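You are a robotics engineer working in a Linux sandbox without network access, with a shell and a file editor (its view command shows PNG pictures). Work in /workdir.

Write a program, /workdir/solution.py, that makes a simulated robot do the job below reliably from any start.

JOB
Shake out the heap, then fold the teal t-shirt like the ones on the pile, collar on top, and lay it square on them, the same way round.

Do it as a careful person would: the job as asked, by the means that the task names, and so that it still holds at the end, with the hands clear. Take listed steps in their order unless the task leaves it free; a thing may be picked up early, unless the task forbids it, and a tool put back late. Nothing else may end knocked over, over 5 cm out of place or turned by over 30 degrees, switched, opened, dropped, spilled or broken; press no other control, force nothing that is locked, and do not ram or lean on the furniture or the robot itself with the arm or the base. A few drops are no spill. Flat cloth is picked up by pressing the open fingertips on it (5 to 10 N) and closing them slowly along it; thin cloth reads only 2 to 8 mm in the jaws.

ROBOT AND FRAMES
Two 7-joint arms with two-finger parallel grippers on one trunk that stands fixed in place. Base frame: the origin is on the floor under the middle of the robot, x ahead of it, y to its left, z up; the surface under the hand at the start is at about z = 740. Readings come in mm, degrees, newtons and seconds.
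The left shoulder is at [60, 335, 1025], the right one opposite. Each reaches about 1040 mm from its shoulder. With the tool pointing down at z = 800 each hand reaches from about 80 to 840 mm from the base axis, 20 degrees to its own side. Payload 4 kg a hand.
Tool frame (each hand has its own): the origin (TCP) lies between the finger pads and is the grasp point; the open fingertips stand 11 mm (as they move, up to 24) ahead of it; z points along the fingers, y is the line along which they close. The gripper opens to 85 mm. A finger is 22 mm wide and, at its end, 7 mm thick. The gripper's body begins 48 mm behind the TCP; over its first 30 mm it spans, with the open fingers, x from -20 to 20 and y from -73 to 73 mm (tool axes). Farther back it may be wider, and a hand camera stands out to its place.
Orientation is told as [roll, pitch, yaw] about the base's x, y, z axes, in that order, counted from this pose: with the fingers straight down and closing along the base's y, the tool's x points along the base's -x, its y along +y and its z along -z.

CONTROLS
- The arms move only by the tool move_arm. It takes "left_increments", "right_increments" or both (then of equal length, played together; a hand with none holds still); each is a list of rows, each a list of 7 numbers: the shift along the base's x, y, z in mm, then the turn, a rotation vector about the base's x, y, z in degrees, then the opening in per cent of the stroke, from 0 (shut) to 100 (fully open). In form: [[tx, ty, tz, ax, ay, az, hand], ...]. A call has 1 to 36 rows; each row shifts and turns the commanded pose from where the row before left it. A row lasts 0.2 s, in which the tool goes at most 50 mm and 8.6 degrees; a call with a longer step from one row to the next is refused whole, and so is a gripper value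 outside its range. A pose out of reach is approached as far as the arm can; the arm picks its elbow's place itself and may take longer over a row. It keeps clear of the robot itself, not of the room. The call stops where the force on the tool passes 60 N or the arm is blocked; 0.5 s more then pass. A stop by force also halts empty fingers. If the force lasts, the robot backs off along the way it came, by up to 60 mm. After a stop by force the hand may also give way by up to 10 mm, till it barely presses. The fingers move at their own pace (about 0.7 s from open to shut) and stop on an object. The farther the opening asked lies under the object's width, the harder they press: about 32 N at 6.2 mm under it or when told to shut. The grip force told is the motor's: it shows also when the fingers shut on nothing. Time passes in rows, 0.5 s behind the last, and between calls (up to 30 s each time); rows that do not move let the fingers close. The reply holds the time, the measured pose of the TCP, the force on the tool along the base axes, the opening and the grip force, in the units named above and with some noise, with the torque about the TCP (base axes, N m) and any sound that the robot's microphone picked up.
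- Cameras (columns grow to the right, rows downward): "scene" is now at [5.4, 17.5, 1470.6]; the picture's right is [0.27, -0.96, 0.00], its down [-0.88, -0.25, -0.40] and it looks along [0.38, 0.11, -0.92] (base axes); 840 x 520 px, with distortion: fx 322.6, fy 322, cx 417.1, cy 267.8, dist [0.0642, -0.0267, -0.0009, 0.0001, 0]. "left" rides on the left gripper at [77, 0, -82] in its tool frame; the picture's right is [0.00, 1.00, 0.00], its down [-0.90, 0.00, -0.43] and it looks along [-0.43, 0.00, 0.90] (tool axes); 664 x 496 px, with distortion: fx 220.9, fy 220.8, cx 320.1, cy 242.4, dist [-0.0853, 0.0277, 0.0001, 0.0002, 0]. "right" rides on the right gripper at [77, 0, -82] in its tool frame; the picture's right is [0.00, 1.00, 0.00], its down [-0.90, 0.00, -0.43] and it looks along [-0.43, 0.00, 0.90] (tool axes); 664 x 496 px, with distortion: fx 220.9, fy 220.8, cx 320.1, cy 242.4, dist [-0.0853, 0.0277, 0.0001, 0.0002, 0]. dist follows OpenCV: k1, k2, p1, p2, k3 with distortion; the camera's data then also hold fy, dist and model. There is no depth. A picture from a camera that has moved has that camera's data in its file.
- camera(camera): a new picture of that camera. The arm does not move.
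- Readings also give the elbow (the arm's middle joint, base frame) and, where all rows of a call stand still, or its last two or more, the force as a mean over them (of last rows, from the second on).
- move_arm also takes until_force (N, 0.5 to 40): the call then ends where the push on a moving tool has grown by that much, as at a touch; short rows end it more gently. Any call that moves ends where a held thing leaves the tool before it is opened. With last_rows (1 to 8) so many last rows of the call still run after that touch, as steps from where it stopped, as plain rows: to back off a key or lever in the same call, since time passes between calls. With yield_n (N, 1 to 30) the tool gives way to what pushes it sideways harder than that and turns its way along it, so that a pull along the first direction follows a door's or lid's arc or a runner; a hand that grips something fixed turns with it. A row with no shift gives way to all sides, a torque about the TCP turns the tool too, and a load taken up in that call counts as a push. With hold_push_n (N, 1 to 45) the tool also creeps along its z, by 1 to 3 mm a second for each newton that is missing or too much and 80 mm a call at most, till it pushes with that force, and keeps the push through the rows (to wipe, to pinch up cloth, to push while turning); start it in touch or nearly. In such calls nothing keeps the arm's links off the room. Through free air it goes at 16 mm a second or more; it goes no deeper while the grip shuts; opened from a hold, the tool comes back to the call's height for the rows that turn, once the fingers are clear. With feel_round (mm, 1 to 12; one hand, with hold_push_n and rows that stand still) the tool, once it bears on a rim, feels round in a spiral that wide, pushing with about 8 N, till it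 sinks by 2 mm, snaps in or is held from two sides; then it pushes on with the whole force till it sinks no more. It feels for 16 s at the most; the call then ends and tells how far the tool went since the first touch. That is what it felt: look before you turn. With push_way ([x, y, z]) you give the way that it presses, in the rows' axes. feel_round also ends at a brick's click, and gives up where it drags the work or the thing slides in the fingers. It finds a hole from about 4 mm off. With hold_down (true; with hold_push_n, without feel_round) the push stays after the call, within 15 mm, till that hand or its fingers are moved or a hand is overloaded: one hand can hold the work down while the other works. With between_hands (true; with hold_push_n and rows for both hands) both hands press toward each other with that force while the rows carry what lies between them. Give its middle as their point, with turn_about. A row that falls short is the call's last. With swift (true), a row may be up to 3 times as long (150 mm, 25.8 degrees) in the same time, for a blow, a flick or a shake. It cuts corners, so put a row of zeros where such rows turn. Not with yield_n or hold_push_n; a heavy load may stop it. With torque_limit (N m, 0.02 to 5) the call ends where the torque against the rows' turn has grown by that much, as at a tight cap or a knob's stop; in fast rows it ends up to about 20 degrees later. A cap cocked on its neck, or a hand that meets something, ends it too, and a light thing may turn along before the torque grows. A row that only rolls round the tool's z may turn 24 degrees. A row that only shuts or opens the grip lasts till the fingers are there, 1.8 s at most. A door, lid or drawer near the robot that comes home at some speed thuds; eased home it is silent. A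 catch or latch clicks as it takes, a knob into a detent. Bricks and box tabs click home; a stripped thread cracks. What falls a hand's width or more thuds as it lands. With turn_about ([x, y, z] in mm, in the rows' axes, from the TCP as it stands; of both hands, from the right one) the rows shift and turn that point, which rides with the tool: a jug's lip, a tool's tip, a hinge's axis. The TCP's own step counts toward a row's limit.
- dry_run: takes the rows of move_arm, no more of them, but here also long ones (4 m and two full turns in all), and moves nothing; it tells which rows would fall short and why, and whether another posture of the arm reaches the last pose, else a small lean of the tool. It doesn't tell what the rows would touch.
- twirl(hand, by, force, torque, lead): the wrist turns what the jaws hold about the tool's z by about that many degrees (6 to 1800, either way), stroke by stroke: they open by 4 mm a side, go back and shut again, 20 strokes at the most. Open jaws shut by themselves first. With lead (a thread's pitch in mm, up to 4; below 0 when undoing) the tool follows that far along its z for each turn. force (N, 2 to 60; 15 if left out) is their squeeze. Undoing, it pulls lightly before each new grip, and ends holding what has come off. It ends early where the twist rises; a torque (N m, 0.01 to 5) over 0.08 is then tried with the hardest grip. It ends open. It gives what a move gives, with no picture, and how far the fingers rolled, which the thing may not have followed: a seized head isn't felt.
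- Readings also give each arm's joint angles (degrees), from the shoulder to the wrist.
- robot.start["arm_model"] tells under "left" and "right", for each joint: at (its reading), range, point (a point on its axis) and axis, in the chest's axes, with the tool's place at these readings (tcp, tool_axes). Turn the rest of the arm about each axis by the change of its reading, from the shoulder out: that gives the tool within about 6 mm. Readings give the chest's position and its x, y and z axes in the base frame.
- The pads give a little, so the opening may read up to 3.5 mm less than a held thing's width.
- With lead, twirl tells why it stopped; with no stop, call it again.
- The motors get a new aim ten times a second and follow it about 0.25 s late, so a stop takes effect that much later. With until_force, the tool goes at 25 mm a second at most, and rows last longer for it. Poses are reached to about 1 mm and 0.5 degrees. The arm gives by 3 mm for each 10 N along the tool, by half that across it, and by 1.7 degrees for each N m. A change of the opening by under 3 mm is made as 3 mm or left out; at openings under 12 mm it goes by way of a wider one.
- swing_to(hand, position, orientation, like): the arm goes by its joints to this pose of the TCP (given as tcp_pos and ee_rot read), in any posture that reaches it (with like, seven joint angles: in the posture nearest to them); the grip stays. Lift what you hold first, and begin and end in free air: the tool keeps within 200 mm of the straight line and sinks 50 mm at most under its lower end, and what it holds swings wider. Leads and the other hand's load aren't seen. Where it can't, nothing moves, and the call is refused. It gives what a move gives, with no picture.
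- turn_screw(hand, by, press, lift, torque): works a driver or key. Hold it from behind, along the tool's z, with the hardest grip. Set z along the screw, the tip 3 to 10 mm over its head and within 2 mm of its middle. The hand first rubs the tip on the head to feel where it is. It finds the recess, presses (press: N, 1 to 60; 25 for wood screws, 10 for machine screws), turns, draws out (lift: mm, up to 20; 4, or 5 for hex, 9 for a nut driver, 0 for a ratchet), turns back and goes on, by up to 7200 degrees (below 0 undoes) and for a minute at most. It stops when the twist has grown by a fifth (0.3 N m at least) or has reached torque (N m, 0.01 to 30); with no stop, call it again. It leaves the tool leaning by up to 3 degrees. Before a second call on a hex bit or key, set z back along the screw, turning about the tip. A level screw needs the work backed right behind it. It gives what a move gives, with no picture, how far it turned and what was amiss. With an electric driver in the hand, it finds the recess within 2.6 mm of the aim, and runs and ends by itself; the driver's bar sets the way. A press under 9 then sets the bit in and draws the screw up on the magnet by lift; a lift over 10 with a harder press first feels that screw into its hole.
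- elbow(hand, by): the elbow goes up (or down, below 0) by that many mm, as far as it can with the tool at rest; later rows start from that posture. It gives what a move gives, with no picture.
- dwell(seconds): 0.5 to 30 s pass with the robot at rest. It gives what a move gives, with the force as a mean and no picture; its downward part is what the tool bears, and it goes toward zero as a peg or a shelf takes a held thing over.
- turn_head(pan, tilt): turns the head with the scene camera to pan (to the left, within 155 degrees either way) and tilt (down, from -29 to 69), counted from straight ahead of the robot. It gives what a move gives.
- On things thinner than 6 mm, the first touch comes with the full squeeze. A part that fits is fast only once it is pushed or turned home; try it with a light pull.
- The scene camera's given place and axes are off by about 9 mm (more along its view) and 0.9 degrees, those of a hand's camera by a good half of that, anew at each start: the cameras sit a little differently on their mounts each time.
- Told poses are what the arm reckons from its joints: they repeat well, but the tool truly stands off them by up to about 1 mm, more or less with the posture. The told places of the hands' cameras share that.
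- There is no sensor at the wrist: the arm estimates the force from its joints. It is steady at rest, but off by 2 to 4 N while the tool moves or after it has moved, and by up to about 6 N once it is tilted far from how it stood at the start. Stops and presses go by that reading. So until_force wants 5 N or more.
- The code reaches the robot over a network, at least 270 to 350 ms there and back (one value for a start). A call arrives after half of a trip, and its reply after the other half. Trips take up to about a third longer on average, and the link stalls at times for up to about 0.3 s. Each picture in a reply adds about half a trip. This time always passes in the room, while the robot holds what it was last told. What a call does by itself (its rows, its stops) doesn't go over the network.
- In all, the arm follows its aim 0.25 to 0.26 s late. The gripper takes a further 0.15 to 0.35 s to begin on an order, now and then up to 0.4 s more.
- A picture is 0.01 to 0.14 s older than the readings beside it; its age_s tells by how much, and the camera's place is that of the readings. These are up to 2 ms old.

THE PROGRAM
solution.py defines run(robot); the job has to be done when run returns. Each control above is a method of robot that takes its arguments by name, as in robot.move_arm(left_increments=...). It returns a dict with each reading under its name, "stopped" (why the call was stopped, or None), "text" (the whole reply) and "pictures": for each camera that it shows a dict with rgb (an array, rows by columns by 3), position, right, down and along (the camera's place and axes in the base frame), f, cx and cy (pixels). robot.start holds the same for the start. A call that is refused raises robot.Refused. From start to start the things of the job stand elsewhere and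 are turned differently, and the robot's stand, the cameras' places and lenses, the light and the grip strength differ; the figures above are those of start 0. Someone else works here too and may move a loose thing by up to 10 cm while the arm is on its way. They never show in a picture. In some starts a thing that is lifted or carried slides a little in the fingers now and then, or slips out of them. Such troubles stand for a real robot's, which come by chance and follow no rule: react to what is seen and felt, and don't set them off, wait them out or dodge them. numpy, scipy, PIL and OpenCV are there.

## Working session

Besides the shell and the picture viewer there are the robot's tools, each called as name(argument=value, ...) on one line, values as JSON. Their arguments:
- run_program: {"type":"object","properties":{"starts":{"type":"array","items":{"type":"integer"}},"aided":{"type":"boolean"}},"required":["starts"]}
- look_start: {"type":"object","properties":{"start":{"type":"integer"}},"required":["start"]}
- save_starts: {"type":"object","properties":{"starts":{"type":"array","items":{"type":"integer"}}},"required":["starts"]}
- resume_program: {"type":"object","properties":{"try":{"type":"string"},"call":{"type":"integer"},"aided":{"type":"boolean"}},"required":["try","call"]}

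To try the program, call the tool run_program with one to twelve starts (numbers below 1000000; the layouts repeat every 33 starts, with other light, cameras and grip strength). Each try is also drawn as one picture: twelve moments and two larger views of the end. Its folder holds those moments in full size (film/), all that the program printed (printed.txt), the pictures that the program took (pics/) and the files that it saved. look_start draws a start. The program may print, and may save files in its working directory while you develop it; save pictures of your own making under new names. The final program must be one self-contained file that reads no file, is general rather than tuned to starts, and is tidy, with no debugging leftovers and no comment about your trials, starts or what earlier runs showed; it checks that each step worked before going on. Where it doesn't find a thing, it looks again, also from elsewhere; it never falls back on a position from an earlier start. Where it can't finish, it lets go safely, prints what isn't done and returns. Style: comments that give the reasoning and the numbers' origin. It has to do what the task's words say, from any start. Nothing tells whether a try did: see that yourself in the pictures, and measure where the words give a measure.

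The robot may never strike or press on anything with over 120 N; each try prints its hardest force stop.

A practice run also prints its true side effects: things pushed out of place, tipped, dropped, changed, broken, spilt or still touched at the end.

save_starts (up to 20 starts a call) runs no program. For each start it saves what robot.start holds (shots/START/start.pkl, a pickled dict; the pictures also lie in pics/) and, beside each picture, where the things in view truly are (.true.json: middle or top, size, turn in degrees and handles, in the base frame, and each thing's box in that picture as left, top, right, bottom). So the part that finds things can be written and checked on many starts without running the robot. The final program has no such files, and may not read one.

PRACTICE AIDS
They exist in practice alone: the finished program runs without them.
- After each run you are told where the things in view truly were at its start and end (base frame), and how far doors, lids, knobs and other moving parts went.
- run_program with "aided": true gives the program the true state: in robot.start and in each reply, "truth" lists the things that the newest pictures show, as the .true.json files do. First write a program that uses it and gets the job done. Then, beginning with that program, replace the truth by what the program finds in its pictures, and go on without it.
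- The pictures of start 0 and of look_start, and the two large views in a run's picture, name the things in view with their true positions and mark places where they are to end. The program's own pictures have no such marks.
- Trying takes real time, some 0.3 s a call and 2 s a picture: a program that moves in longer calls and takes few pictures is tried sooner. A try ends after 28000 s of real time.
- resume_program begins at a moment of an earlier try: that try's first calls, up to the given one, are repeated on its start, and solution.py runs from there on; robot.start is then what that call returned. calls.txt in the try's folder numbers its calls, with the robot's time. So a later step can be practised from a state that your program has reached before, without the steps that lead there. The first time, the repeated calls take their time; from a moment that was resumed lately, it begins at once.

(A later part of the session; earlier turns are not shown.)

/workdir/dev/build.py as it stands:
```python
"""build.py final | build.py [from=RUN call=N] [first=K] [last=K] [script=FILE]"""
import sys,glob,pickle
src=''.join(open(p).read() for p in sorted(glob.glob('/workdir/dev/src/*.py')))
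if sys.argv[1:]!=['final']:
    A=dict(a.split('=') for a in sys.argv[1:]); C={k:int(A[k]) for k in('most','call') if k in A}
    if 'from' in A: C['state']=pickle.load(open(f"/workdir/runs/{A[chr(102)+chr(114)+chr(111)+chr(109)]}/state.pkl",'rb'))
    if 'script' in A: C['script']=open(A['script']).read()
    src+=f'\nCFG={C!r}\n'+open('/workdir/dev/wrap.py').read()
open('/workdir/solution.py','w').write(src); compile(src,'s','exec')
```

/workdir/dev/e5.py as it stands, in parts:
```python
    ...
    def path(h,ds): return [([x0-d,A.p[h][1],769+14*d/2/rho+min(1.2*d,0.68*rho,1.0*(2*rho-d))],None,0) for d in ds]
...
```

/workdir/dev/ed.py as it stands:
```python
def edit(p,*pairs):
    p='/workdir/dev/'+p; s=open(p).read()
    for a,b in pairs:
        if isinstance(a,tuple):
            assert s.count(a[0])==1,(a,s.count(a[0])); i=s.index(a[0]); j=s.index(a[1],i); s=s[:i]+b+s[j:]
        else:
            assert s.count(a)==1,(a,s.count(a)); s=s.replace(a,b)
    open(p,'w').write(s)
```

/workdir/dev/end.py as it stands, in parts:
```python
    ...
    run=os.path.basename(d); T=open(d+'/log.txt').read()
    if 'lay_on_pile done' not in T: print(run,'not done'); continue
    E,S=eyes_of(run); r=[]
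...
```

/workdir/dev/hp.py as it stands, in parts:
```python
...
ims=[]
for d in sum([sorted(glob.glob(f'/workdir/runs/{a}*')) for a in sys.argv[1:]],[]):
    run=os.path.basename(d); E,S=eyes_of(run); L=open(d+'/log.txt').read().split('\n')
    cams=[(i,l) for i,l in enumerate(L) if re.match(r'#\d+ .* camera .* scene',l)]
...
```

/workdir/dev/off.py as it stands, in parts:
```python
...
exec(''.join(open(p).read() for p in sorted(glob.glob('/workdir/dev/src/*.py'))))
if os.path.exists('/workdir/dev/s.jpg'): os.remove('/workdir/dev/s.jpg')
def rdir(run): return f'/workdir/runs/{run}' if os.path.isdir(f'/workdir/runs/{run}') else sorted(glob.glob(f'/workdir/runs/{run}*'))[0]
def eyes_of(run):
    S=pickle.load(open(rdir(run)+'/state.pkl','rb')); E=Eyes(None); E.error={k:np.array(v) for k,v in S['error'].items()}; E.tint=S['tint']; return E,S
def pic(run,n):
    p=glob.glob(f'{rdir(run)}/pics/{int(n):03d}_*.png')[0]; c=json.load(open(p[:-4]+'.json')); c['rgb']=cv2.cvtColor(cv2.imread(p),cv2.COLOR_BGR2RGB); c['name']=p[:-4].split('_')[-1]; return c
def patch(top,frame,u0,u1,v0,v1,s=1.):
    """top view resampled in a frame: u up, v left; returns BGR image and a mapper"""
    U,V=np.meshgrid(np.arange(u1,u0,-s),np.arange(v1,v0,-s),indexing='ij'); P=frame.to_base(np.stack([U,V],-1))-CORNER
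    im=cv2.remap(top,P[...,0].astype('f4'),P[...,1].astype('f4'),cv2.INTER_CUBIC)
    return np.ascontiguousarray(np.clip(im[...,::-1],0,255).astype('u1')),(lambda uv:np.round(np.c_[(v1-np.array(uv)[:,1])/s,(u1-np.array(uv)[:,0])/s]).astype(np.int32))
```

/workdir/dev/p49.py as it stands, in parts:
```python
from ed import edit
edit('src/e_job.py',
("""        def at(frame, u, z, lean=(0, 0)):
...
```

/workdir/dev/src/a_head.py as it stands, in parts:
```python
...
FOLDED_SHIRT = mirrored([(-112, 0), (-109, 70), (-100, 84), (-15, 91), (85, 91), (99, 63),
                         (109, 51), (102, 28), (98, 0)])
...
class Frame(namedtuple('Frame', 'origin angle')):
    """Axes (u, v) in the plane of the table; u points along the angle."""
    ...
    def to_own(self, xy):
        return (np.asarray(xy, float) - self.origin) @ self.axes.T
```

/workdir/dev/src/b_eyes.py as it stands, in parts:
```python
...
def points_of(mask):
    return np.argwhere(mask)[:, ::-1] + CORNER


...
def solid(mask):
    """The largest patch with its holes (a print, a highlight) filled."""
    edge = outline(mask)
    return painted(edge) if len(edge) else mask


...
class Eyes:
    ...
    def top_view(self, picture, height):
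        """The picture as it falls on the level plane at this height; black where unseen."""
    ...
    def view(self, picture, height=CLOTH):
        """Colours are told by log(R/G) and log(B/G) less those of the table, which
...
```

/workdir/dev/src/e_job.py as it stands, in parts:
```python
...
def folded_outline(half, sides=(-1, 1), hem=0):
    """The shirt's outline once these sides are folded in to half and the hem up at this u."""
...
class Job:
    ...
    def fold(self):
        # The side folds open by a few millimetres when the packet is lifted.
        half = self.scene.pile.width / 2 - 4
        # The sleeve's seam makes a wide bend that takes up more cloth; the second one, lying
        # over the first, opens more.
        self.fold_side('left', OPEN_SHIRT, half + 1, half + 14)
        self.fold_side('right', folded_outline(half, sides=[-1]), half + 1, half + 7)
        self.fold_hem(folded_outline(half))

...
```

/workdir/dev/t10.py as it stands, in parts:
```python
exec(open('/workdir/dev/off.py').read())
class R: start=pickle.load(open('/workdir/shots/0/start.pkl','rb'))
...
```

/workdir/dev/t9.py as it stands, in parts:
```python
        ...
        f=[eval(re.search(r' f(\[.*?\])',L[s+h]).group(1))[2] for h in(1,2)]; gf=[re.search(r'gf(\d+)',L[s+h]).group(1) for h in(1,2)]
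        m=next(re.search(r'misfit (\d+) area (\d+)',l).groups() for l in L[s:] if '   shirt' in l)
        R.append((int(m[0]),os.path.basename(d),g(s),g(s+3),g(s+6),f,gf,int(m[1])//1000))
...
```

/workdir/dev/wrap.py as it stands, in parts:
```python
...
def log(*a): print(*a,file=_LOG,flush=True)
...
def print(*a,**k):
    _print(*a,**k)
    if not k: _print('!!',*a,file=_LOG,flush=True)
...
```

run_program(starts=[2000,2001,2002,2003,2004,2005,2006,2007,2008,2009,2010,2011], aided=true)

```text
start 2000: the program ran to its end; ended at 313 s after 176 calls; force stops 0; side effects: none; picture: runs/055_start2000/film.png
truly, at the start (base frame, mm): teal t-shirt middle [487.0, 12.0, 742.0], its own corners (two of the hem, then the upper outer ends) [[256.0, 179.0, 742.0], [255.0, -154.0, 742.0], [601.0, -241.0, 743.0], [602.0, 264.0, 743.0]], the middle of its top edge [690.0, 12.0, 742.0], 100% lying open; folded pink t-shirt middle [457.0, -395.0, 771.0], turned -109.0 degrees; folded yellow t-shirt middle [452.0, -400.0, 750.0], turned -112.0 degrees
truly, at the end (base frame, mm): teal t-shirt middle [445.0, -397.0, 794.0], its own corners (two of the hem, then the upper outer ends) [[534.0, -398.0, 789.0], [510.0, -471.0, 786.0], [530.0, -381.0, 793.0], [464.0, -459.0, 802.0]], the middle of its top edge [553.0, -436.0, 783.0], 28% lying open; folded pink t-shirt middle [457.0, -395.0, 771.0], turned -109.0 degrees; folded yellow t-shirt middle [452.0, -400.0, 750.0], turned -112.0 degrees
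off 15.541526954529672

start 2001: the program ran to its end; ended at 325 s after 190 calls; force stops 0; side effects: none; picture: runs/055_start2001/film.png
truly, at the start (base frame, mm): teal t-shirt middle [447.0, 44.0, 742.0], its own corners (two of the hem, then the upper outer ends) [[211.0, 204.0, 742.0], [220.0, -129.0, 742.0], [569.0, -205.0, 743.0], [555.0, 299.0, 743.0]], the middle of its top edge [650.0, 50.0, 742.0], 100% lying open; folded pink t-shirt middle [507.0, -414.0, 771.0], turned -96.0 degrees; folded yellow t-shirt middle [505.0, -428.0, 750.0], turned -98.0 degrees
truly, at the end (base frame, mm): teal t-shirt middle [495.0, -415.0, 794.0], its own corners (two of the hem, then the upper outer ends) [[579.0, -413.0, 790.0], [580.0, -450.0, 787.0], [561.0, -353.0, 796.0], [533.0, -471.0, 806.0]], the middle of its top edge [611.0, -427.0, 783.0], 26% lying open; folded pink t-shirt middle [507.0, -414.0, 771.0], turned -96.0 degrees; folded yellow t-shirt middle [505.0, -428.0, 750.0], turned -98.0 degrees
off 11.601468829485157

start 2002: the program ran to its end; ended at 306 s after 177 calls; force stops 0; side effects: none; picture: runs/055_start2002/film.png
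truly, at the start (base frame, mm): teal t-shirt middle [500.0, 3.0, 742.0], its own corners (two of the hem, then the upper outer ends) [[291.0, 197.0, 742.0], [250.0, -133.0, 742.0], [583.0, -261.0, 743.0], [645.0, 239.0, 743.0]], the middle of its top edge [701.0, -22.0, 742.0], 100% lying open; folded pink t-shirt middle [423.0, -429.0, 771.0], turned -85.0 degrees; folded yellow t-shirt middle [425.0, -435.0, 750.0], turned -88.0 degrees
truly, at the end (base frame, mm): teal t-shirt middle [412.0, -435.0, 794.0], its own corners (two of the hem, then the upper outer ends) [[482.0, -396.0, 784.0], [484.0, -476.0, 790.0], [486.0, -397.0, 785.0], [474.0, -472.0, 804.0]], the middle of its top edge [533.0, -421.0, 783.0], 29% lying open; folded pink t-shirt middle [423.0, -429.0, 771.0], turned -85.0 degrees; folded yellow t-shirt middle [425.0, -435.0, 750.0], turned -88.0 degrees
off 21.696499703128268

start 2003: the program ran to its end; ended at 324 s after 177 calls; force stops 0; side effects: none; picture: runs/055_start2003/film.png
truly, at the start (base frame, mm): teal t-shirt middle [503.0, 7.0, 742.0], its own corners (two of the hem, then the upper outer ends) [[259.0, 155.0, 742.0], [286.0, -177.0, 742.0], [638.0, -235.0, 743.0], [597.0, 268.0, 743.0]], the middle of its top edge [705.0, 24.0, 742.0], 100% lying open; folded pink t-shirt middle [377.0, -377.0, 771.0], turned -76.0 degrees; folded yellow t-shirt middle [379.0, -379.0, 750.0], turned -79.0 degrees
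truly, at the end (base frame, mm): teal t-shirt middle [368.0, -382.0, 794.0], its own corners (two of the hem, then the upper outer ends) [[430.0, -332.0, 788.0], [451.0, -389.0, 791.0], [441.0, -322.0, 786.0], [420.0, -426.0, 796.0]], the middle of its top edge [483.0, -349.0, 783.0], 28% lying open; folded pink t-shirt middle [377.0, -377.0, 771.0], turned -76.0 degrees; folded yellow t-shirt middle [379.0, -379.0, 750.0], turned -79.0 degrees
off 18.781327296775814

start 2004: the program ran to its end; ended at 306 s after 176 calls; force stops 0; side effects: none; picture: runs/055_start2004/film.png
truly, at the start (base frame, mm): teal t-shirt middle [488.0, 9.0, 742.0], its own corners (two of the hem, then the upper outer ends) [[286.0, 210.0, 742.0], [233.0, -118.0, 742.0], [561.0, -258.0, 743.0], [642.0, 240.0, 743.0]], the middle of its top edge [688.0, -23.0, 742.0], 100% lying open; folded pink t-shirt middle [497.0, -398.0, 771.0], turned -99.0 degrees; folded yellow t-shirt middle [494.0, -412.0, 750.0], turned -101.0 degrees
truly, at the end (base frame, mm): teal t-shirt middle [484.0, -398.0, 796.0], its own corners (two of the hem, then the upper outer ends) [[569.0, -380.0, 785.0], [548.0, -443.0, 792.0], [548.0, -351.0, 796.0], [526.0, -453.0, 808.0]], the middle of its top edge [596.0, -413.0, 783.0], 28% lying open; folded pink t-shirt middle [496.0, -398.0, 771.0], turned -99.0 degrees; folded yellow t-shirt middle [494.0, -412.0, 750.0], turned -101.0 degrees
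off 13.036795098877207

start 2005: the program ran to its end; ended at 370 s after 208 calls; force stops 0; side effects: none; picture: runs/055_start2005/film.png
truly, at the start (base frame, mm): teal t-shirt middle [527.0, -58.0, 742.0], its own corners (two of the hem, then the upper outer ends) [[360.0, 173.0, 742.0], [255.0, -143.0, 742.0], [555.0, -333.0, 742.0], [715.0, 145.0, 743.0]], the middle of its top edge [719.0, -122.0, 742.0], 100% lying open; folded pink t-shirt middle [504.0, -513.0, 771.0], turned -80.0 degrees; folded yellow t-shirt middle [507.0, -515.0, 750.0], turned -82.0 degrees
truly, at the end (base frame, mm): teal t-shirt middle [495.0, -519.0, 797.0], its own corners (two of the hem, then the upper outer ends) [[558.0, -470.0, 791.0], [566.0, -545.0, 787.0], [552.0, -456.0, 794.0], [546.0, -537.0, 796.0]], the middle of its top edge [615.0, -507.0, 783.0], 28% lying open; folded pink t-shirt middle [504.0, -513.0, 771.0], turned -80.0 degrees; potato middle [400.0, 620.0, 1076.0], turned 8.0 degrees
The shirt was moved or the fingers missed it; looking again.
off 13.840404026290102

start 2006: the program ran to its end; ended at 317 s after 176 calls; force stops 0; side effects: none; picture: runs/055_start2006/film.png
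truly, at the start (base frame, mm): teal t-shirt middle [482.0, 41.0, 742.0], its own corners (two of the hem, then the upper outer ends) [[283.0, 245.0, 742.0], [225.0, -83.0, 742.0], [552.0, -227.0, 743.0], [638.0, 270.0, 743.0]], the middle of its top edge [682.0, 6.0, 742.0], 100% lying open; folded pink t-shirt middle [478.0, -386.0, 771.0], turned -93.0 degrees; folded yellow t-shirt middle [476.0, -397.0, 750.0], turned -95.0 degrees
truly, at the end (base frame, mm): teal t-shirt middle [465.0, -384.0, 795.0], its own corners (two of the hem, then the upper outer ends) [[551.0, -354.0, 790.0], [537.0, -398.0, 787.0], [532.0, -334.0, 795.0], [511.0, -431.0, 805.0]], the middle of its top edge [578.0, -393.0, 783.0], 27% lying open; folded pink t-shirt middle [477.0, -386.0, 771.0], turned -93.0 degrees; folded yellow t-shirt middle [476.0, -397.0, 750.0], turned -95.0 degrees
off 13.136388201203147

start 2007: the program ran to its end; ended at 322 s after 176 calls; force stops 0; side effects: none; picture: runs/055_start2007/film.png
truly, at the start (base frame, mm): teal t-shirt middle [472.0, 108.0, 742.0], its own corners (two of the hem, then the upper outer ends) [[221.0, 242.0, 742.0], [265.0, -88.0, 742.0], [619.0, -127.0, 743.0], [552.0, 373.0, 743.0]], the middle of its top edge [673.0, 135.0, 742.0], 100% lying open; folded pink t-shirt middle [513.0, -355.0, 771.0], turned -100.0 degrees; folded yellow t-shirt middle [510.0, -368.0, 750.0], turned -102.0 degrees
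truly, at the end (base frame, mm): teal t-shirt middle [507.0, -357.0, 794.0], its own corners (two of the hem, then the upper outer ends) [[598.0, -346.0, 786.0], [589.0, -391.0, 786.0], [581.0, -322.0, 791.0], [534.0, -411.0, 803.0]], the middle of its top edge [620.0, -373.0, 783.0], 28% lying open; folded pink t-shirt middle [513.0, -355.0, 771.0], turned -100.0 degrees; folded yellow t-shirt middle [510.0, -368.0, 750.0], turned -102.0 degrees
off 15.09458096560573

start 2008: the program ran to its end; ended at 330 s after 191 calls; force stops 0; side effects: none; picture: runs/055_start2008/film.png
truly, at the start (base frame, mm): teal t-shirt middle [499.0, -7.0, 742.0], its own corners (two of the hem, then the upper outer ends) [[239.0, 109.0, 742.0], [306.0, -217.0, 742.0], [662.0, -231.0, 743.0], [560.0, 263.0, 743.0]], the middle of its top edge [698.0, 34.0, 742.0], 100% lying open; folded pink t-shirt middle [390.0, -417.0, 771.0], turned -84.0 degrees; folded yellow t-shirt middle [392.0, -422.0, 750.0], turned -87.0 degrees
truly, at the end (base frame, mm): teal t-shirt middle [387.0, -421.0, 795.0], its own corners (two of the hem, then the upper outer ends) [[464.0, -387.0, 786.0], [456.0, -448.0, 785.0], [458.0, -371.0, 790.0], [441.0, -474.0, 804.0]], the middle of its top edge [506.0, -410.0, 780.0], 28% lying open; folded pink t-shirt middle [390.0, -417.0, 771.0], turned -84.0 degrees; folded yellow t-shirt middle [392.0, -422.0, 750.0], turned -87.0 degrees
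off 9.475946255465516

start 2009: the program ran to its end; ended at 343 s after 192 calls; force stops 0; side effects: none; picture: runs/055_start2009/film.png
truly, at the start (base frame, mm): teal t-shirt middle [497.0, 72.0, 742.0], its own corners (two of the hem, then the upper outer ends) [[304.0, 282.0, 742.0], [237.0, -44.0, 742.0], [559.0, -197.0, 743.0], [657.0, 297.0, 741.0]], the middle of its top edge [696.0, 32.0, 742.0], 100% lying open; folded pink t-shirt middle [515.0, -367.0, 771.0], turned -82.0 degrees; folded yellow t-shirt middle [517.0, -371.0, 750.0], turned -84.0 degrees
truly, at the end (base frame, mm): teal t-shirt middle [513.0, -371.0, 796.0], its own corners (two of the hem, then the upper outer ends) [[578.0, -331.0, 785.0], [599.0, -431.0, 789.0], [573.0, -325.0, 790.0], [567.0, -413.0, 806.0]], the middle of its top edge [627.0, -355.0, 782.0], 27% lying open; folded pink t-shirt middle [515.0, -367.0, 771.0], turned -82.0 degrees; folded yellow t-shirt middle [517.0, -371.0, 750.0], turned -84.0 degrees
off 10.101364073098324

start 2010: the program ran to its end; ended at 319 s after 176 calls; force stops 0; side effects: none; picture: runs/055_start2010/film.png
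truly, at the start (base frame, mm): teal t-shirt middle [491.0, 48.0, 742.0], its own corners (two of the hem, then the upper outer ends) [[281.0, 241.0, 742.0], [242.0, -90.0, 742.0], [575.0, -216.0, 743.0], [634.0, 285.0, 743.0]], the middle of its top edge [693.0, 24.0, 742.0], 100% lying open; folded pink t-shirt middle [377.0, -336.0, 771.0], turned -93.0 degrees; folded yellow t-shirt middle [375.0, -348.0, 750.0], turned -96.0 degrees
truly, at the end (base frame, mm): teal t-shirt middle [365.0, -335.0, 794.0], its own corners (two of the hem, then the upper outer ends) [[457.0, -303.0, 787.0], [429.0, -369.0, 796.0], [424.0, -285.0, 791.0], [409.0, -394.0, 801.0]], the middle of its top edge [483.0, -343.0, 783.0], 27% lying open; folded pink t-shirt middle [377.0, -336.0, 771.0], turned -93.0 degrees; folded yellow t-shirt middle [375.0, -348.0, 750.0], turned -96.0 degrees
off 17.244656054155

start 2011: the program ran to its end; ended at 329 s after 195 calls; force stops 0; side effects: none; picture: runs/055_start2011/film.png
truly, at the start (base frame, mm): teal t-shirt middle [462.0, -52.0, 742.0], its own corners (two of the hem, then the upper outer ends) [[228.0, 111.0, 742.0], [233.0, -222.0, 742.0], [580.0, -303.0, 743.0], [573.0, 202.0, 743.0]], the middle of its top edge [665.0, -49.0, 742.0], 100% lying open; folded pink t-shirt middle [445.0, -491.0, 771.0], turned -89.0 degrees; folded yellow t-shirt middle [444.0, -499.0, 750.0], turned -92.0 degrees
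truly, at the end (base frame, mm): teal t-shirt middle [439.0, -490.0, 794.0], its own corners (two of the hem, then the upper outer ends) [[515.0, -449.0, 787.0], [520.0, -531.0, 786.0], [518.0, -446.0, 789.0], [491.0, -526.0, 800.0]], the middle of its top edge [556.0, -475.0, 783.0], 28% lying open; folded pink t-shirt middle [445.0, -491.0, 771.0], turned -89.0 degrees; folded yellow t-shirt middle [444.0, -499.0, 750.0], turned -92.0 degrees
off 16.52742604360124
```

```bash
cd /workdir/dev; cat > end1.py <<'EOF'
"""end1.py RUNGLOB... : first check picture from the right camera, and the last scene picture"""
exec(open('/workdir/dev/off.py').read())
import re
ims=[]; R=[]
for d in sum([sorted(glob.glob(f'/workdir/runs/{a}*')) for a in sys.argv[1:]],[]):
    run=os.path.basename(d); T=open(d+'/log.txt').read()
    m=re.search(r'#(\d+) .*camera take<over<check_on_pile',T)
    if not m: print(run,'not done'); continue
    E,S=eyes_of(run); r=[]
    F=Frame(np.array(S['pile'][0]),S['pile'][1])
    rights=sorted(glob.glob(f'{d}/pics/*_right.png'))
    na=len(re.findall(r'camera .* right',T[m.start():]))
    P=pic(run,os.path.basename(rights[-na])[:3])
    t=E.view(P,S['pile'][2]+20).teal; k=solid(t); uv=F.to_own(points_of(k)); (cx,cy),(a,b),tt=cv2.minAreaRect(uv.astype('f4'))
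    if tt>45: a,b,tt=b,a,tt-90
    R.append([uv[:,0].min(),uv[:,0].max(),uv[:,1].min(),uv[:,1].max(),a,b,tt,k.sum()/a/b])
    print(f'{run:16s} u {uv[:,0].min():.0f}..{uv[:,0].max():.0f} v {uv[:,1].min():.0f}..{uv[:,1].max():.0f} rect {a:.0f}x{b:.0f} turn {tt:.1f} fill {k.sum()/a/b:.2f}', re.findall(r'misfit (\d+)',T[:m.start()]))
    im,mp=patch(E.top_view(P,798),F,-140,140,-130,130,1.); cv2.polylines(im,[mp(FOLDED_SHIRT)],True,(0,0,255),1)
    im2,mp=patch(E.top_view(pic(run,os.path.basename(sorted(glob.glob(f'{d}/pics/*_scene.png'))[-1])[:3]),785),F,-140,140,-140,120,1.)
    im=(255*(np.hstack([im,im2])/255.)**.75).astype('u1'); cv2.putText(im,run,(5,16),0,.55,(0,0,255),2); ims.append(im)
print(np.mean(R,0).round(2)); print(np.std(R,0).round(2))
n=min(3,len(ims))
while len(ims)%n: ims.append(ims[0]*0)
cv2.imwrite('/workdir/dev/s.jpg',np.vstack([np.hstack(ims[i:i+n]) for i in range(0,len(ims),n)]),[1,88])
EOF
python3 end1.py 055; grep -B12 -A3 '!! The shirt was moved' ../runs/055_start2005/log.txt | cut -c1-200
```

```text
055_start2000    u -123..114 v -106..86 rect 237x193 turn -0.0 fill 0.89 ['2', '2', '8', '8', '4', '6', '5', '12']
055_start2001    u -119..114 v -93..87 rect 231x180 turn 1.3 fill 0.90 ['2', '2', '13', '13', '10', '7', '5', '7', '12']
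055_start2002    u -124..119 v -104..94 rect 243x198 turn 2.3 fill 0.87 ['2', '2', '9', '9', '5', '6', '3', '5']
055_start2003    u -122..118 v -102..87 rect 236x191 turn 1.9 fill 0.88 ['2', '2', '9', '9', '6', '6', '6', '10']
055_start2004    u -121..113 v -97..95 rect 233x191 turn 2.2 fill 0.90 ['3', '3', '7', '7', '7', '4', '6', '6']
055_start2005    u -119..116 v -97..86 rect 235x182 turn -1.5 fill 0.90 ['2', '2', '6', '26', '26', '29', '23', '11', '10', '10']
055_start2006    u -122..112 v -93..92 rect 234x184 turn -1.3 fill 0.89 ['2', '3', '10', '9', '5', '6', '5', '8']
055_start2007    u -118..118 v -102..93 rect 235x195 turn 0.7 fill 0.87 ['2', '2', '10', '10', '7', '5', '6', '8']
055_start2008    u -113..118 v -97..86 rect 230x183 turn -0.9 fill 0.91 ['3', '3', '11', '11', '10', '6', '7', '5', '11']
055_start2009    u -110..116 v -101..89 rect 225x190 turn -1.2 fill 0.90 ['4', '4', '13', '13', '10', '8', '8', '9', '10']
055_start2010    u -122..117 v -93..94 rect 238x186 turn -0.6 fill 0.90 ['3', '3', '7', '7', '4', '4', '4', '7']
055_start2011    u -120..118 v -92..100 rect 233x191 turn 3.6 fill 0.89 ['3', '3', '11', '11', '7', '6', '5', '3', '7']
[-119.31  115.94  -98.02   90.78  234.18  188.71    0.54    0.89]
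[4.01 2.07 4.86 4.28 4.25 5.43 1.62 0.01]
    l p[726, 71, 768] r[-2, 1, 99] f[-1, 1, 3] gap38.9 gf0 j[19, 72, -10, 33, 10, 74, 56] el[441, 208, 1155] 
    r p[606, -284, 769] r[0, 0, -137] f[0, 2, 0] gap38.9 gf0 j[2, 50, -5, 84, 6, 46, 34] el[381, -324, 1296]
#42 82s 67r move_arm press<set_down<pinch   
    l p[726, 71, 765] r[-2, 1, 99] f[-1, 1, 5] gap38.9 gf1 j[19, 72, -10, 33, 10, 73, 56] el[442, 207, 1153] 
    r p[607, -284, 765] r[0, 0, -137] f[-2, 0, 8] gap39.2 gf1 j[2, 50, -5, 84, 5, 45, 34] el[384, -325, 1294]
#43 0s 70r camera take<undisturbed<set_down scene  [[360, 173, 742], [255, -143, 742], [556, -333, 742], [715, 145, 743]] neck [719, -122, 742] c [527, -58, 742] top 748.0 open 1.0
#44 86s 91r move_arm sweep_shut<pinch<take_hold   
    l p[709, 68, 766] r[-2, 1, 99] f[-1, 0, 5] gap0.7 gf35 j[19, 69, -10, 40, 11, 69, 55] el[433, 208, 1176] 
    r p[597, -272, 766] r[1, 0, -137] f[-1, -1, 7] gap3.2 gf36 j[4, 49, -4, 86, 6, 44, 33] el[378, -315, 1300]
#45 90s 122r move_arm move<release<pinch   
    l p[727, 72, 832] r[-2, 2, 99] f[-2, -2, 1] gap23.6 gf0 j[19, 68, -11, 30, 10, 80, 57] el[432, 211, 1182] 
    r p[608, -286, 832] r[1, 0, -137] f[-2, 2, 0] gap23.9 gf0 j[2, 44, -5, 82, 5, 54, 35] el[354, -327, 1326]
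!! The shirt was moved or the fingers missed it; looking again.
#46 91s 123r move_arm move<withdraw<take_hold   
    l p[727, 72, 832] r[-3, 2, 99] f[0, -2, 1] gap23.6 gf0 j[18, 67, -11, 33, 10, 77, 56] el[428, 212, 1191] 
    r p[608, -286, 832] r[1, 0, -137] f[0, 1, 0] gap23.9 gf0 j[2, 44, -5, 82, 5, 54, 35] el[354, -327, 1325]
```

View /workdir/dev/s.jpg

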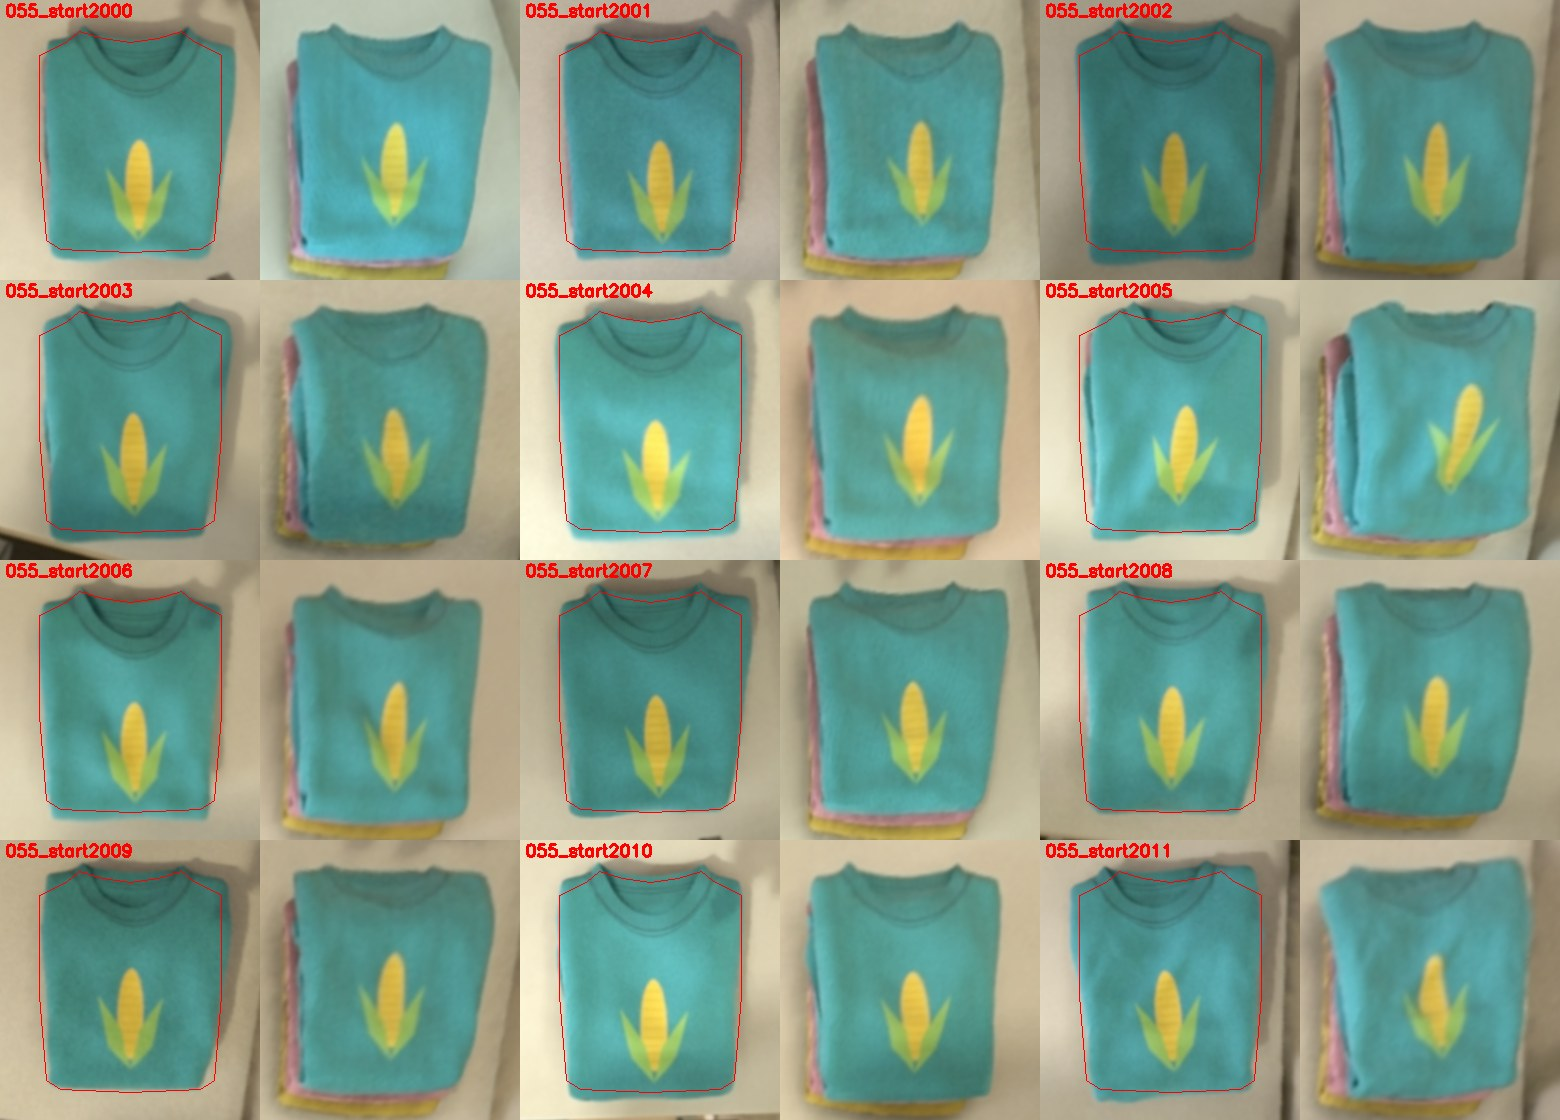

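```bash
cd /workdir/dev; python3 - <<'EOF'
import cv2,glob,numpy as np
rows=[]
for s in (2000,2002,2009):
    d=f'/workdir/runs/055_start{s}/pics'; R=sorted(glob.glob(d+'/*_right.png')); L=sorted(glob.glob(d+'/*_left.png'))
    ims=[cv2.imread(L[-1]),cv2.imread(R[-2]),cv2.imread(R[-1])]
    rows.append(np.hstack([cv2.resize((255*(i/255.)**.7).astype('u1'),None,fx=.85,fy=.85,interpolation=cv2.INTER_AREA) for i in ims]))
cv2.imwrite('s.jpg',np.vstack(rows),[1,88])
EOF
```

```text
(no output)
```

View /workdir/dev/s.jpg

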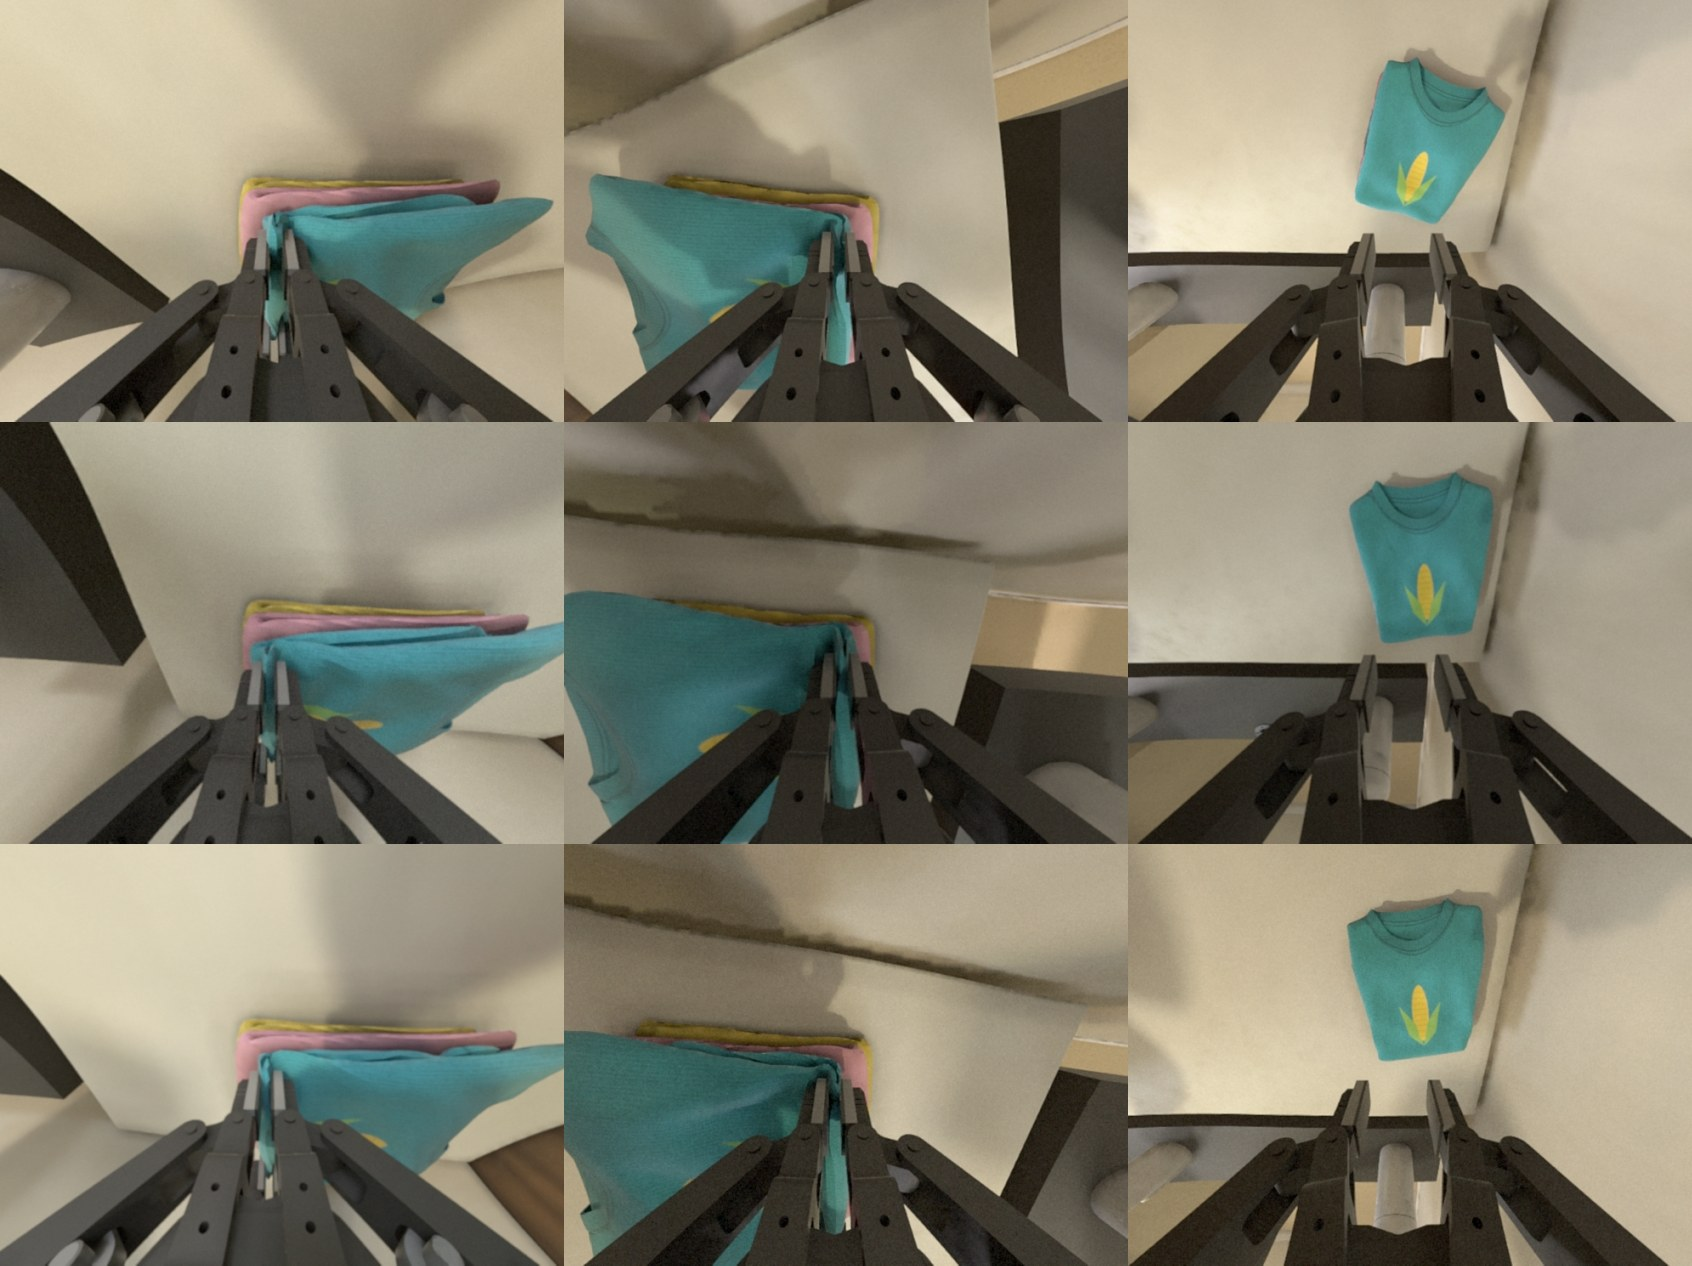

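```bash
cd /workdir/dev; for d in ../runs/055_*; do grep "^pile" $d/log.txt | cut -c1-110; grep "camera" $d/log.txt | tail -7 | sed -n '1p;2p;5p' | sed 's/.*camera [^ ]* //' ; done; cat ../shots/0/pics/000_scene.true.json
```

```text
pile [457, -397] a-18.4 top774 w181 table [201, 825, 457, -586] true [457, -395, 771] -19.0
scene  [[595, -413, 819], [578, -476, 812], [613, -393, 841], [594, -482, 876]] neck [612, -432, 800] c [596, -437, 912] top 1019.0 open 0.09
scene  [[547, -404, 785], [538, -470, 786], [554, -383, 788], [518, -466, 801]] neck [568, -432, 745] c [501, -410, 825] top 918.0 open 0.17
right  [[534, -398, 788], [511, -470, 786], [531, -380, 793], [467, -459, 801]] neck [557, -436, 783] c [448, -398, 794] top 819.0 open 0.26
pile [508, -414] a-4.6 top777 w178 table [201, 823, 455, -585] true [507, -414, 771] -6.0
scene  [[635, -417, 829], [639, -446, 818], [656, -359, 858], [666, -471, 880]] neck [661, -413, 804] c [650, -420, 918] top 1025.0 open 0.08
scene  [[598, -413, 785], [600, -442, 783], [585, -353, 795], [587, -470, 809]] neck [625, -421, 749] c [555, -416, 831] top 923.0 open 0.15
right  [[579, -413, 790], [580, -449, 787], [561, -352, 796], [536, -471, 807]] neck [613, -426, 783] c [498, -415, 795] top 819.0 open 0.24
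pile [422, -431] a5.5 top778 w180 table [201, 827, 457, -590] true [423, -429, 771] 5.0
scene  [[538, -395, 835], [552, -461, 819], [549, -386, 844], [580, -458, 868]] neck [570, -416, 798] c [561, -416, 917] top 1026.0 open 0.09
scene  [[493, -402, 783], [498, -477, 788], [501, -399, 782], [509, -471, 797]] neck [541, -424, 745] c [464, -430, 828] top 923.0 open 0.18
right  [[481, -396, 784], [482, -476, 790], [486, -397, 785], [473, -473, 803]] neck [535, -423, 783] c [414, -435, 794] top 818.0 open 0.27
pile [376, -377] a14.6 top777 w179 table [202, 826, 458, -588] true [377, -377, 771] 14.0
scene  [[495, -320, 822], [501, -371, 816], [500, -304, 835], [523, -391, 877]] neck [531, -337, 793] c [510, -343, 909] top 1022.0 open 0.08
scene  [[455, -326, 789], [464, -385, 791], [468, -310, 782], [467, -410, 800]] neck [495, -348, 747] c [424, -365, 826] top 918.0 open 0.17
right  [[430, -332, 788], [451, -389, 791], [441, -322, 786], [420, -426, 796]] neck [486, -351, 782] c [371, -381, 794] top 818.0 open 0.26
pile [497, -401] a-7.8 top777 w180 table [200, 829, 458, -594] true [497, -398, 771] -9.0
scene  [[623, -391, 825], [621, -445, 814], [656, -369, 866], [642, -456, 873]] neck [637, -406, 806] c [638, -416, 917] top 1024.0 open 0.09
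scene  [[585, -387, 783], [579, -442, 788], [579, -355, 796], [581, -450, 806]] neck [622, -411, 745] c [544, -403, 831] top 922.0 open 0.16
right  [[569, -380, 786], [546, -443, 793], [547, -350, 797], [525, -453, 808]] neck [600, -412, 783] c [486, -398, 796] top 821.0 open 0.25
pile [505, -514] a10.9 top780 w177 table [202, 824, 353, -694] true [504, -513, 771] 10.0
scene  [[608, -471, 827], [625, -524, 822], [617, -439, 849], [650, -507, 868]] neck [656, -476, 801] c [635, -486, 912] top 1019.0 open 0.1
scene  [[574, -470, 783], [579, -536, 788], [578, -453, 782], [591, -518, 795]] neck [645, -488, 751] c [550, -504, 830] top 921.0 open 0.18
right  [[558, -471, 791], [566, -545, 787], [552, -456, 793], [545, -538, 797]] neck [615, -508, 783] c [497, -519, 797] top 823.0 open 0.25
pile [477, -387] a-2.1 top775 w179 table [202, 826, 455, -590] true [478, -386, 771] -3.0
scene  [[619, -365, 824], [598, -397, 820], [642, -343, 853], [620, -425, 872]] neck [646, -389, 802] c [621, -387, 916] top 1025.0 open 0.08
scene  [[573, -359, 786], [557, -396, 786], [576, -339, 790], [562, -429, 799]] neck [599, -394, 743] c [526, -384, 828] top 922.0 open 0.16
right  [[551, -353, 789], [537, -398, 787], [533, -334, 796], [513, -430, 805]] neck [581, -390, 783] c [468, -383, 795] top 821.0 open 0.25
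pile [513, -355] a-9.0 top775 w180 table [203, 825, 506, -535] true [513, -355, 771] -10.0
scene  [[642, -355, 817], [640, -395, 813], [659, -331, 839], [656, -422, 878]] neck [662, -368, 798] c [653, -376, 911] top 1021.0 open 0.08
scene  [[608, -348, 783], [612, -387, 783], [612, -326, 795], [587, -412, 807]] neck [640, -371, 746] c [563, -363, 826] top 919.0 open 0.17
right  [[598, -346, 786], [589, -391, 786], [581, -322, 791], [535, -411, 804]] neck [622, -374, 783] c [509, -357, 794] top 818.0 open 0.26
pile [391, -416] a7.2 top779 w177 table [203, 824, 406, -634] true [390, -417, 771] 6.0
scene  [[526, -378, 822], [516, -439, 831], [537, -360, 841], [543, -450, 872]] neck [562, -400, 793] c [531, -400, 913] top 1022.0 open 0.08
scene  [[483, -382, 786], [475, -446, 790], [486, -363, 783], [492, -463, 808]] neck [512, -405, 745] c [441, -413, 828] top 920.0 open 0.16
right  [[463, -387, 786], [455, -449, 785], [457, -372, 790], [438, -474, 804]] neck [506, -411, 781] c [387, -421, 796] top 818.0 open 0.26
pile [516, -366] a9.0 top777 w177 table [205, 823, 501, -534] true [515, -367, 771] 8.0
scene  [[633, -318, 820], [653, -408, 805], [643, -304, 837], [672, -381, 863]] neck [667, -335, 790] c [652, -341, 907] top 1018.0 open 0.09
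scene  [[591, -321, 786], [635, -405, 776], [604, -315, 788], [622, -395, 803]] neck [637, -346, 744] c [573, -358, 826] top 917.0 open 0.16
right  [[577, -331, 785], [598, -429, 791], [572, -325, 791], [565, -413, 806]] neck [628, -354, 781] c [514, -371, 796] top 820.0 open 0.25
pile [378, -339] a-2.1 top775 w180 table [201, 829, 457, -594] true [377, -336, 771] -3.0
scene  [[514, -317, 816], [508, -364, 820], [524, -288, 858], [524, -395, 871]] neck [536, -341, 794] c [519, -340, 912] top 1021.0 open 0.08
scene  [[471, -312, 785], [460, -366, 789], [453, -284, 795], [460, -391, 795]] neck [496, -339, 745] c [423, -335, 826] top 918.0 open 0.17
right  [[456, -303, 788], [432, -368, 796], [426, -283, 792], [413, -393, 801]] neck [488, -341, 783] c [369, -335, 794] top 815.0 open 0.25
pile [446, -491] a2.1 top780 w178 table [200, 829, 410, -641] true [445, -491, 771] 1.0
scene  [[587, -455, 835], [571, -523, 824], [597, -441, 838], [592, -513, 875]] neck [624, -463, 805] c [588, -478, 919] top 1030.0 open 0.09
scene  [[533, -458, 785], [527, -529, 783], [546, -443, 786], [529, -520, 803]] neck [559, -474, 746] c [494, -485, 830] top 925.0 open 0.17
right  [[515, -449, 787], [519, -531, 786], [518, -446, 790], [490, -527, 800]] neck [558, -479, 782] c [441, -491, 794] top 821.0 open 0.26
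{"time_s": 0.0, "things": [{"name": "teal t-shirt", "centre": [502.0, 25.0, 742.0], "corners": [[629.0, 271.0, 743.0], [279.0, 202.0, 742.0], [263.0, -131.0, 742.0], [605.0, -233.0, 743.0]], "top_z": 749.0, "own_corners": [[279.0, 202.0, 742.0], [263.0, -131.0, 742.0], [605.0, -233.0, 743.0], [629.0, 271.0, 743.0]], "lies_open": 1.0, "neck": [705.0, 15.0, 742.0], "box": [377, 143, 578, 310]}, {"name": "folded pink t-shirt", "centre": [537.0, -399.0, 771.0], "size": [189.0, 229.0, 21.0], "yaw": -76.0, "tilt": 0, "foot_top_z": [761.0, 782.0], "box": [602, 193, 699, 276]}, {"name": "folded yellow t-shirt", "centre": [539.0, -401.0, 750.0], "size": [189.0, 229.0, 21.0], "yaw": -78.0, "tilt": 0, "foot_top_z": [738.0, 762.0], "box": [602, 204, 693, 283]}]}
```

```bash
cd /workdir/dev; mkdir -p old/v055; cp src/*.py old/v055/; cat > /tmp/e.py <<'EOF'
import sys; sys.path.insert(0,'/workdir/dev')
from ed import edit
edit('src/e_job.py',
 ("folded_outline(half, sides=[-1]), half + 1, half + 7)","folded_outline(half, sides=[-1]), half + 5, half + 3)"))
EOF
python3 /tmp/e.py; python3 build.py most=240
```

```text
(no output)
```

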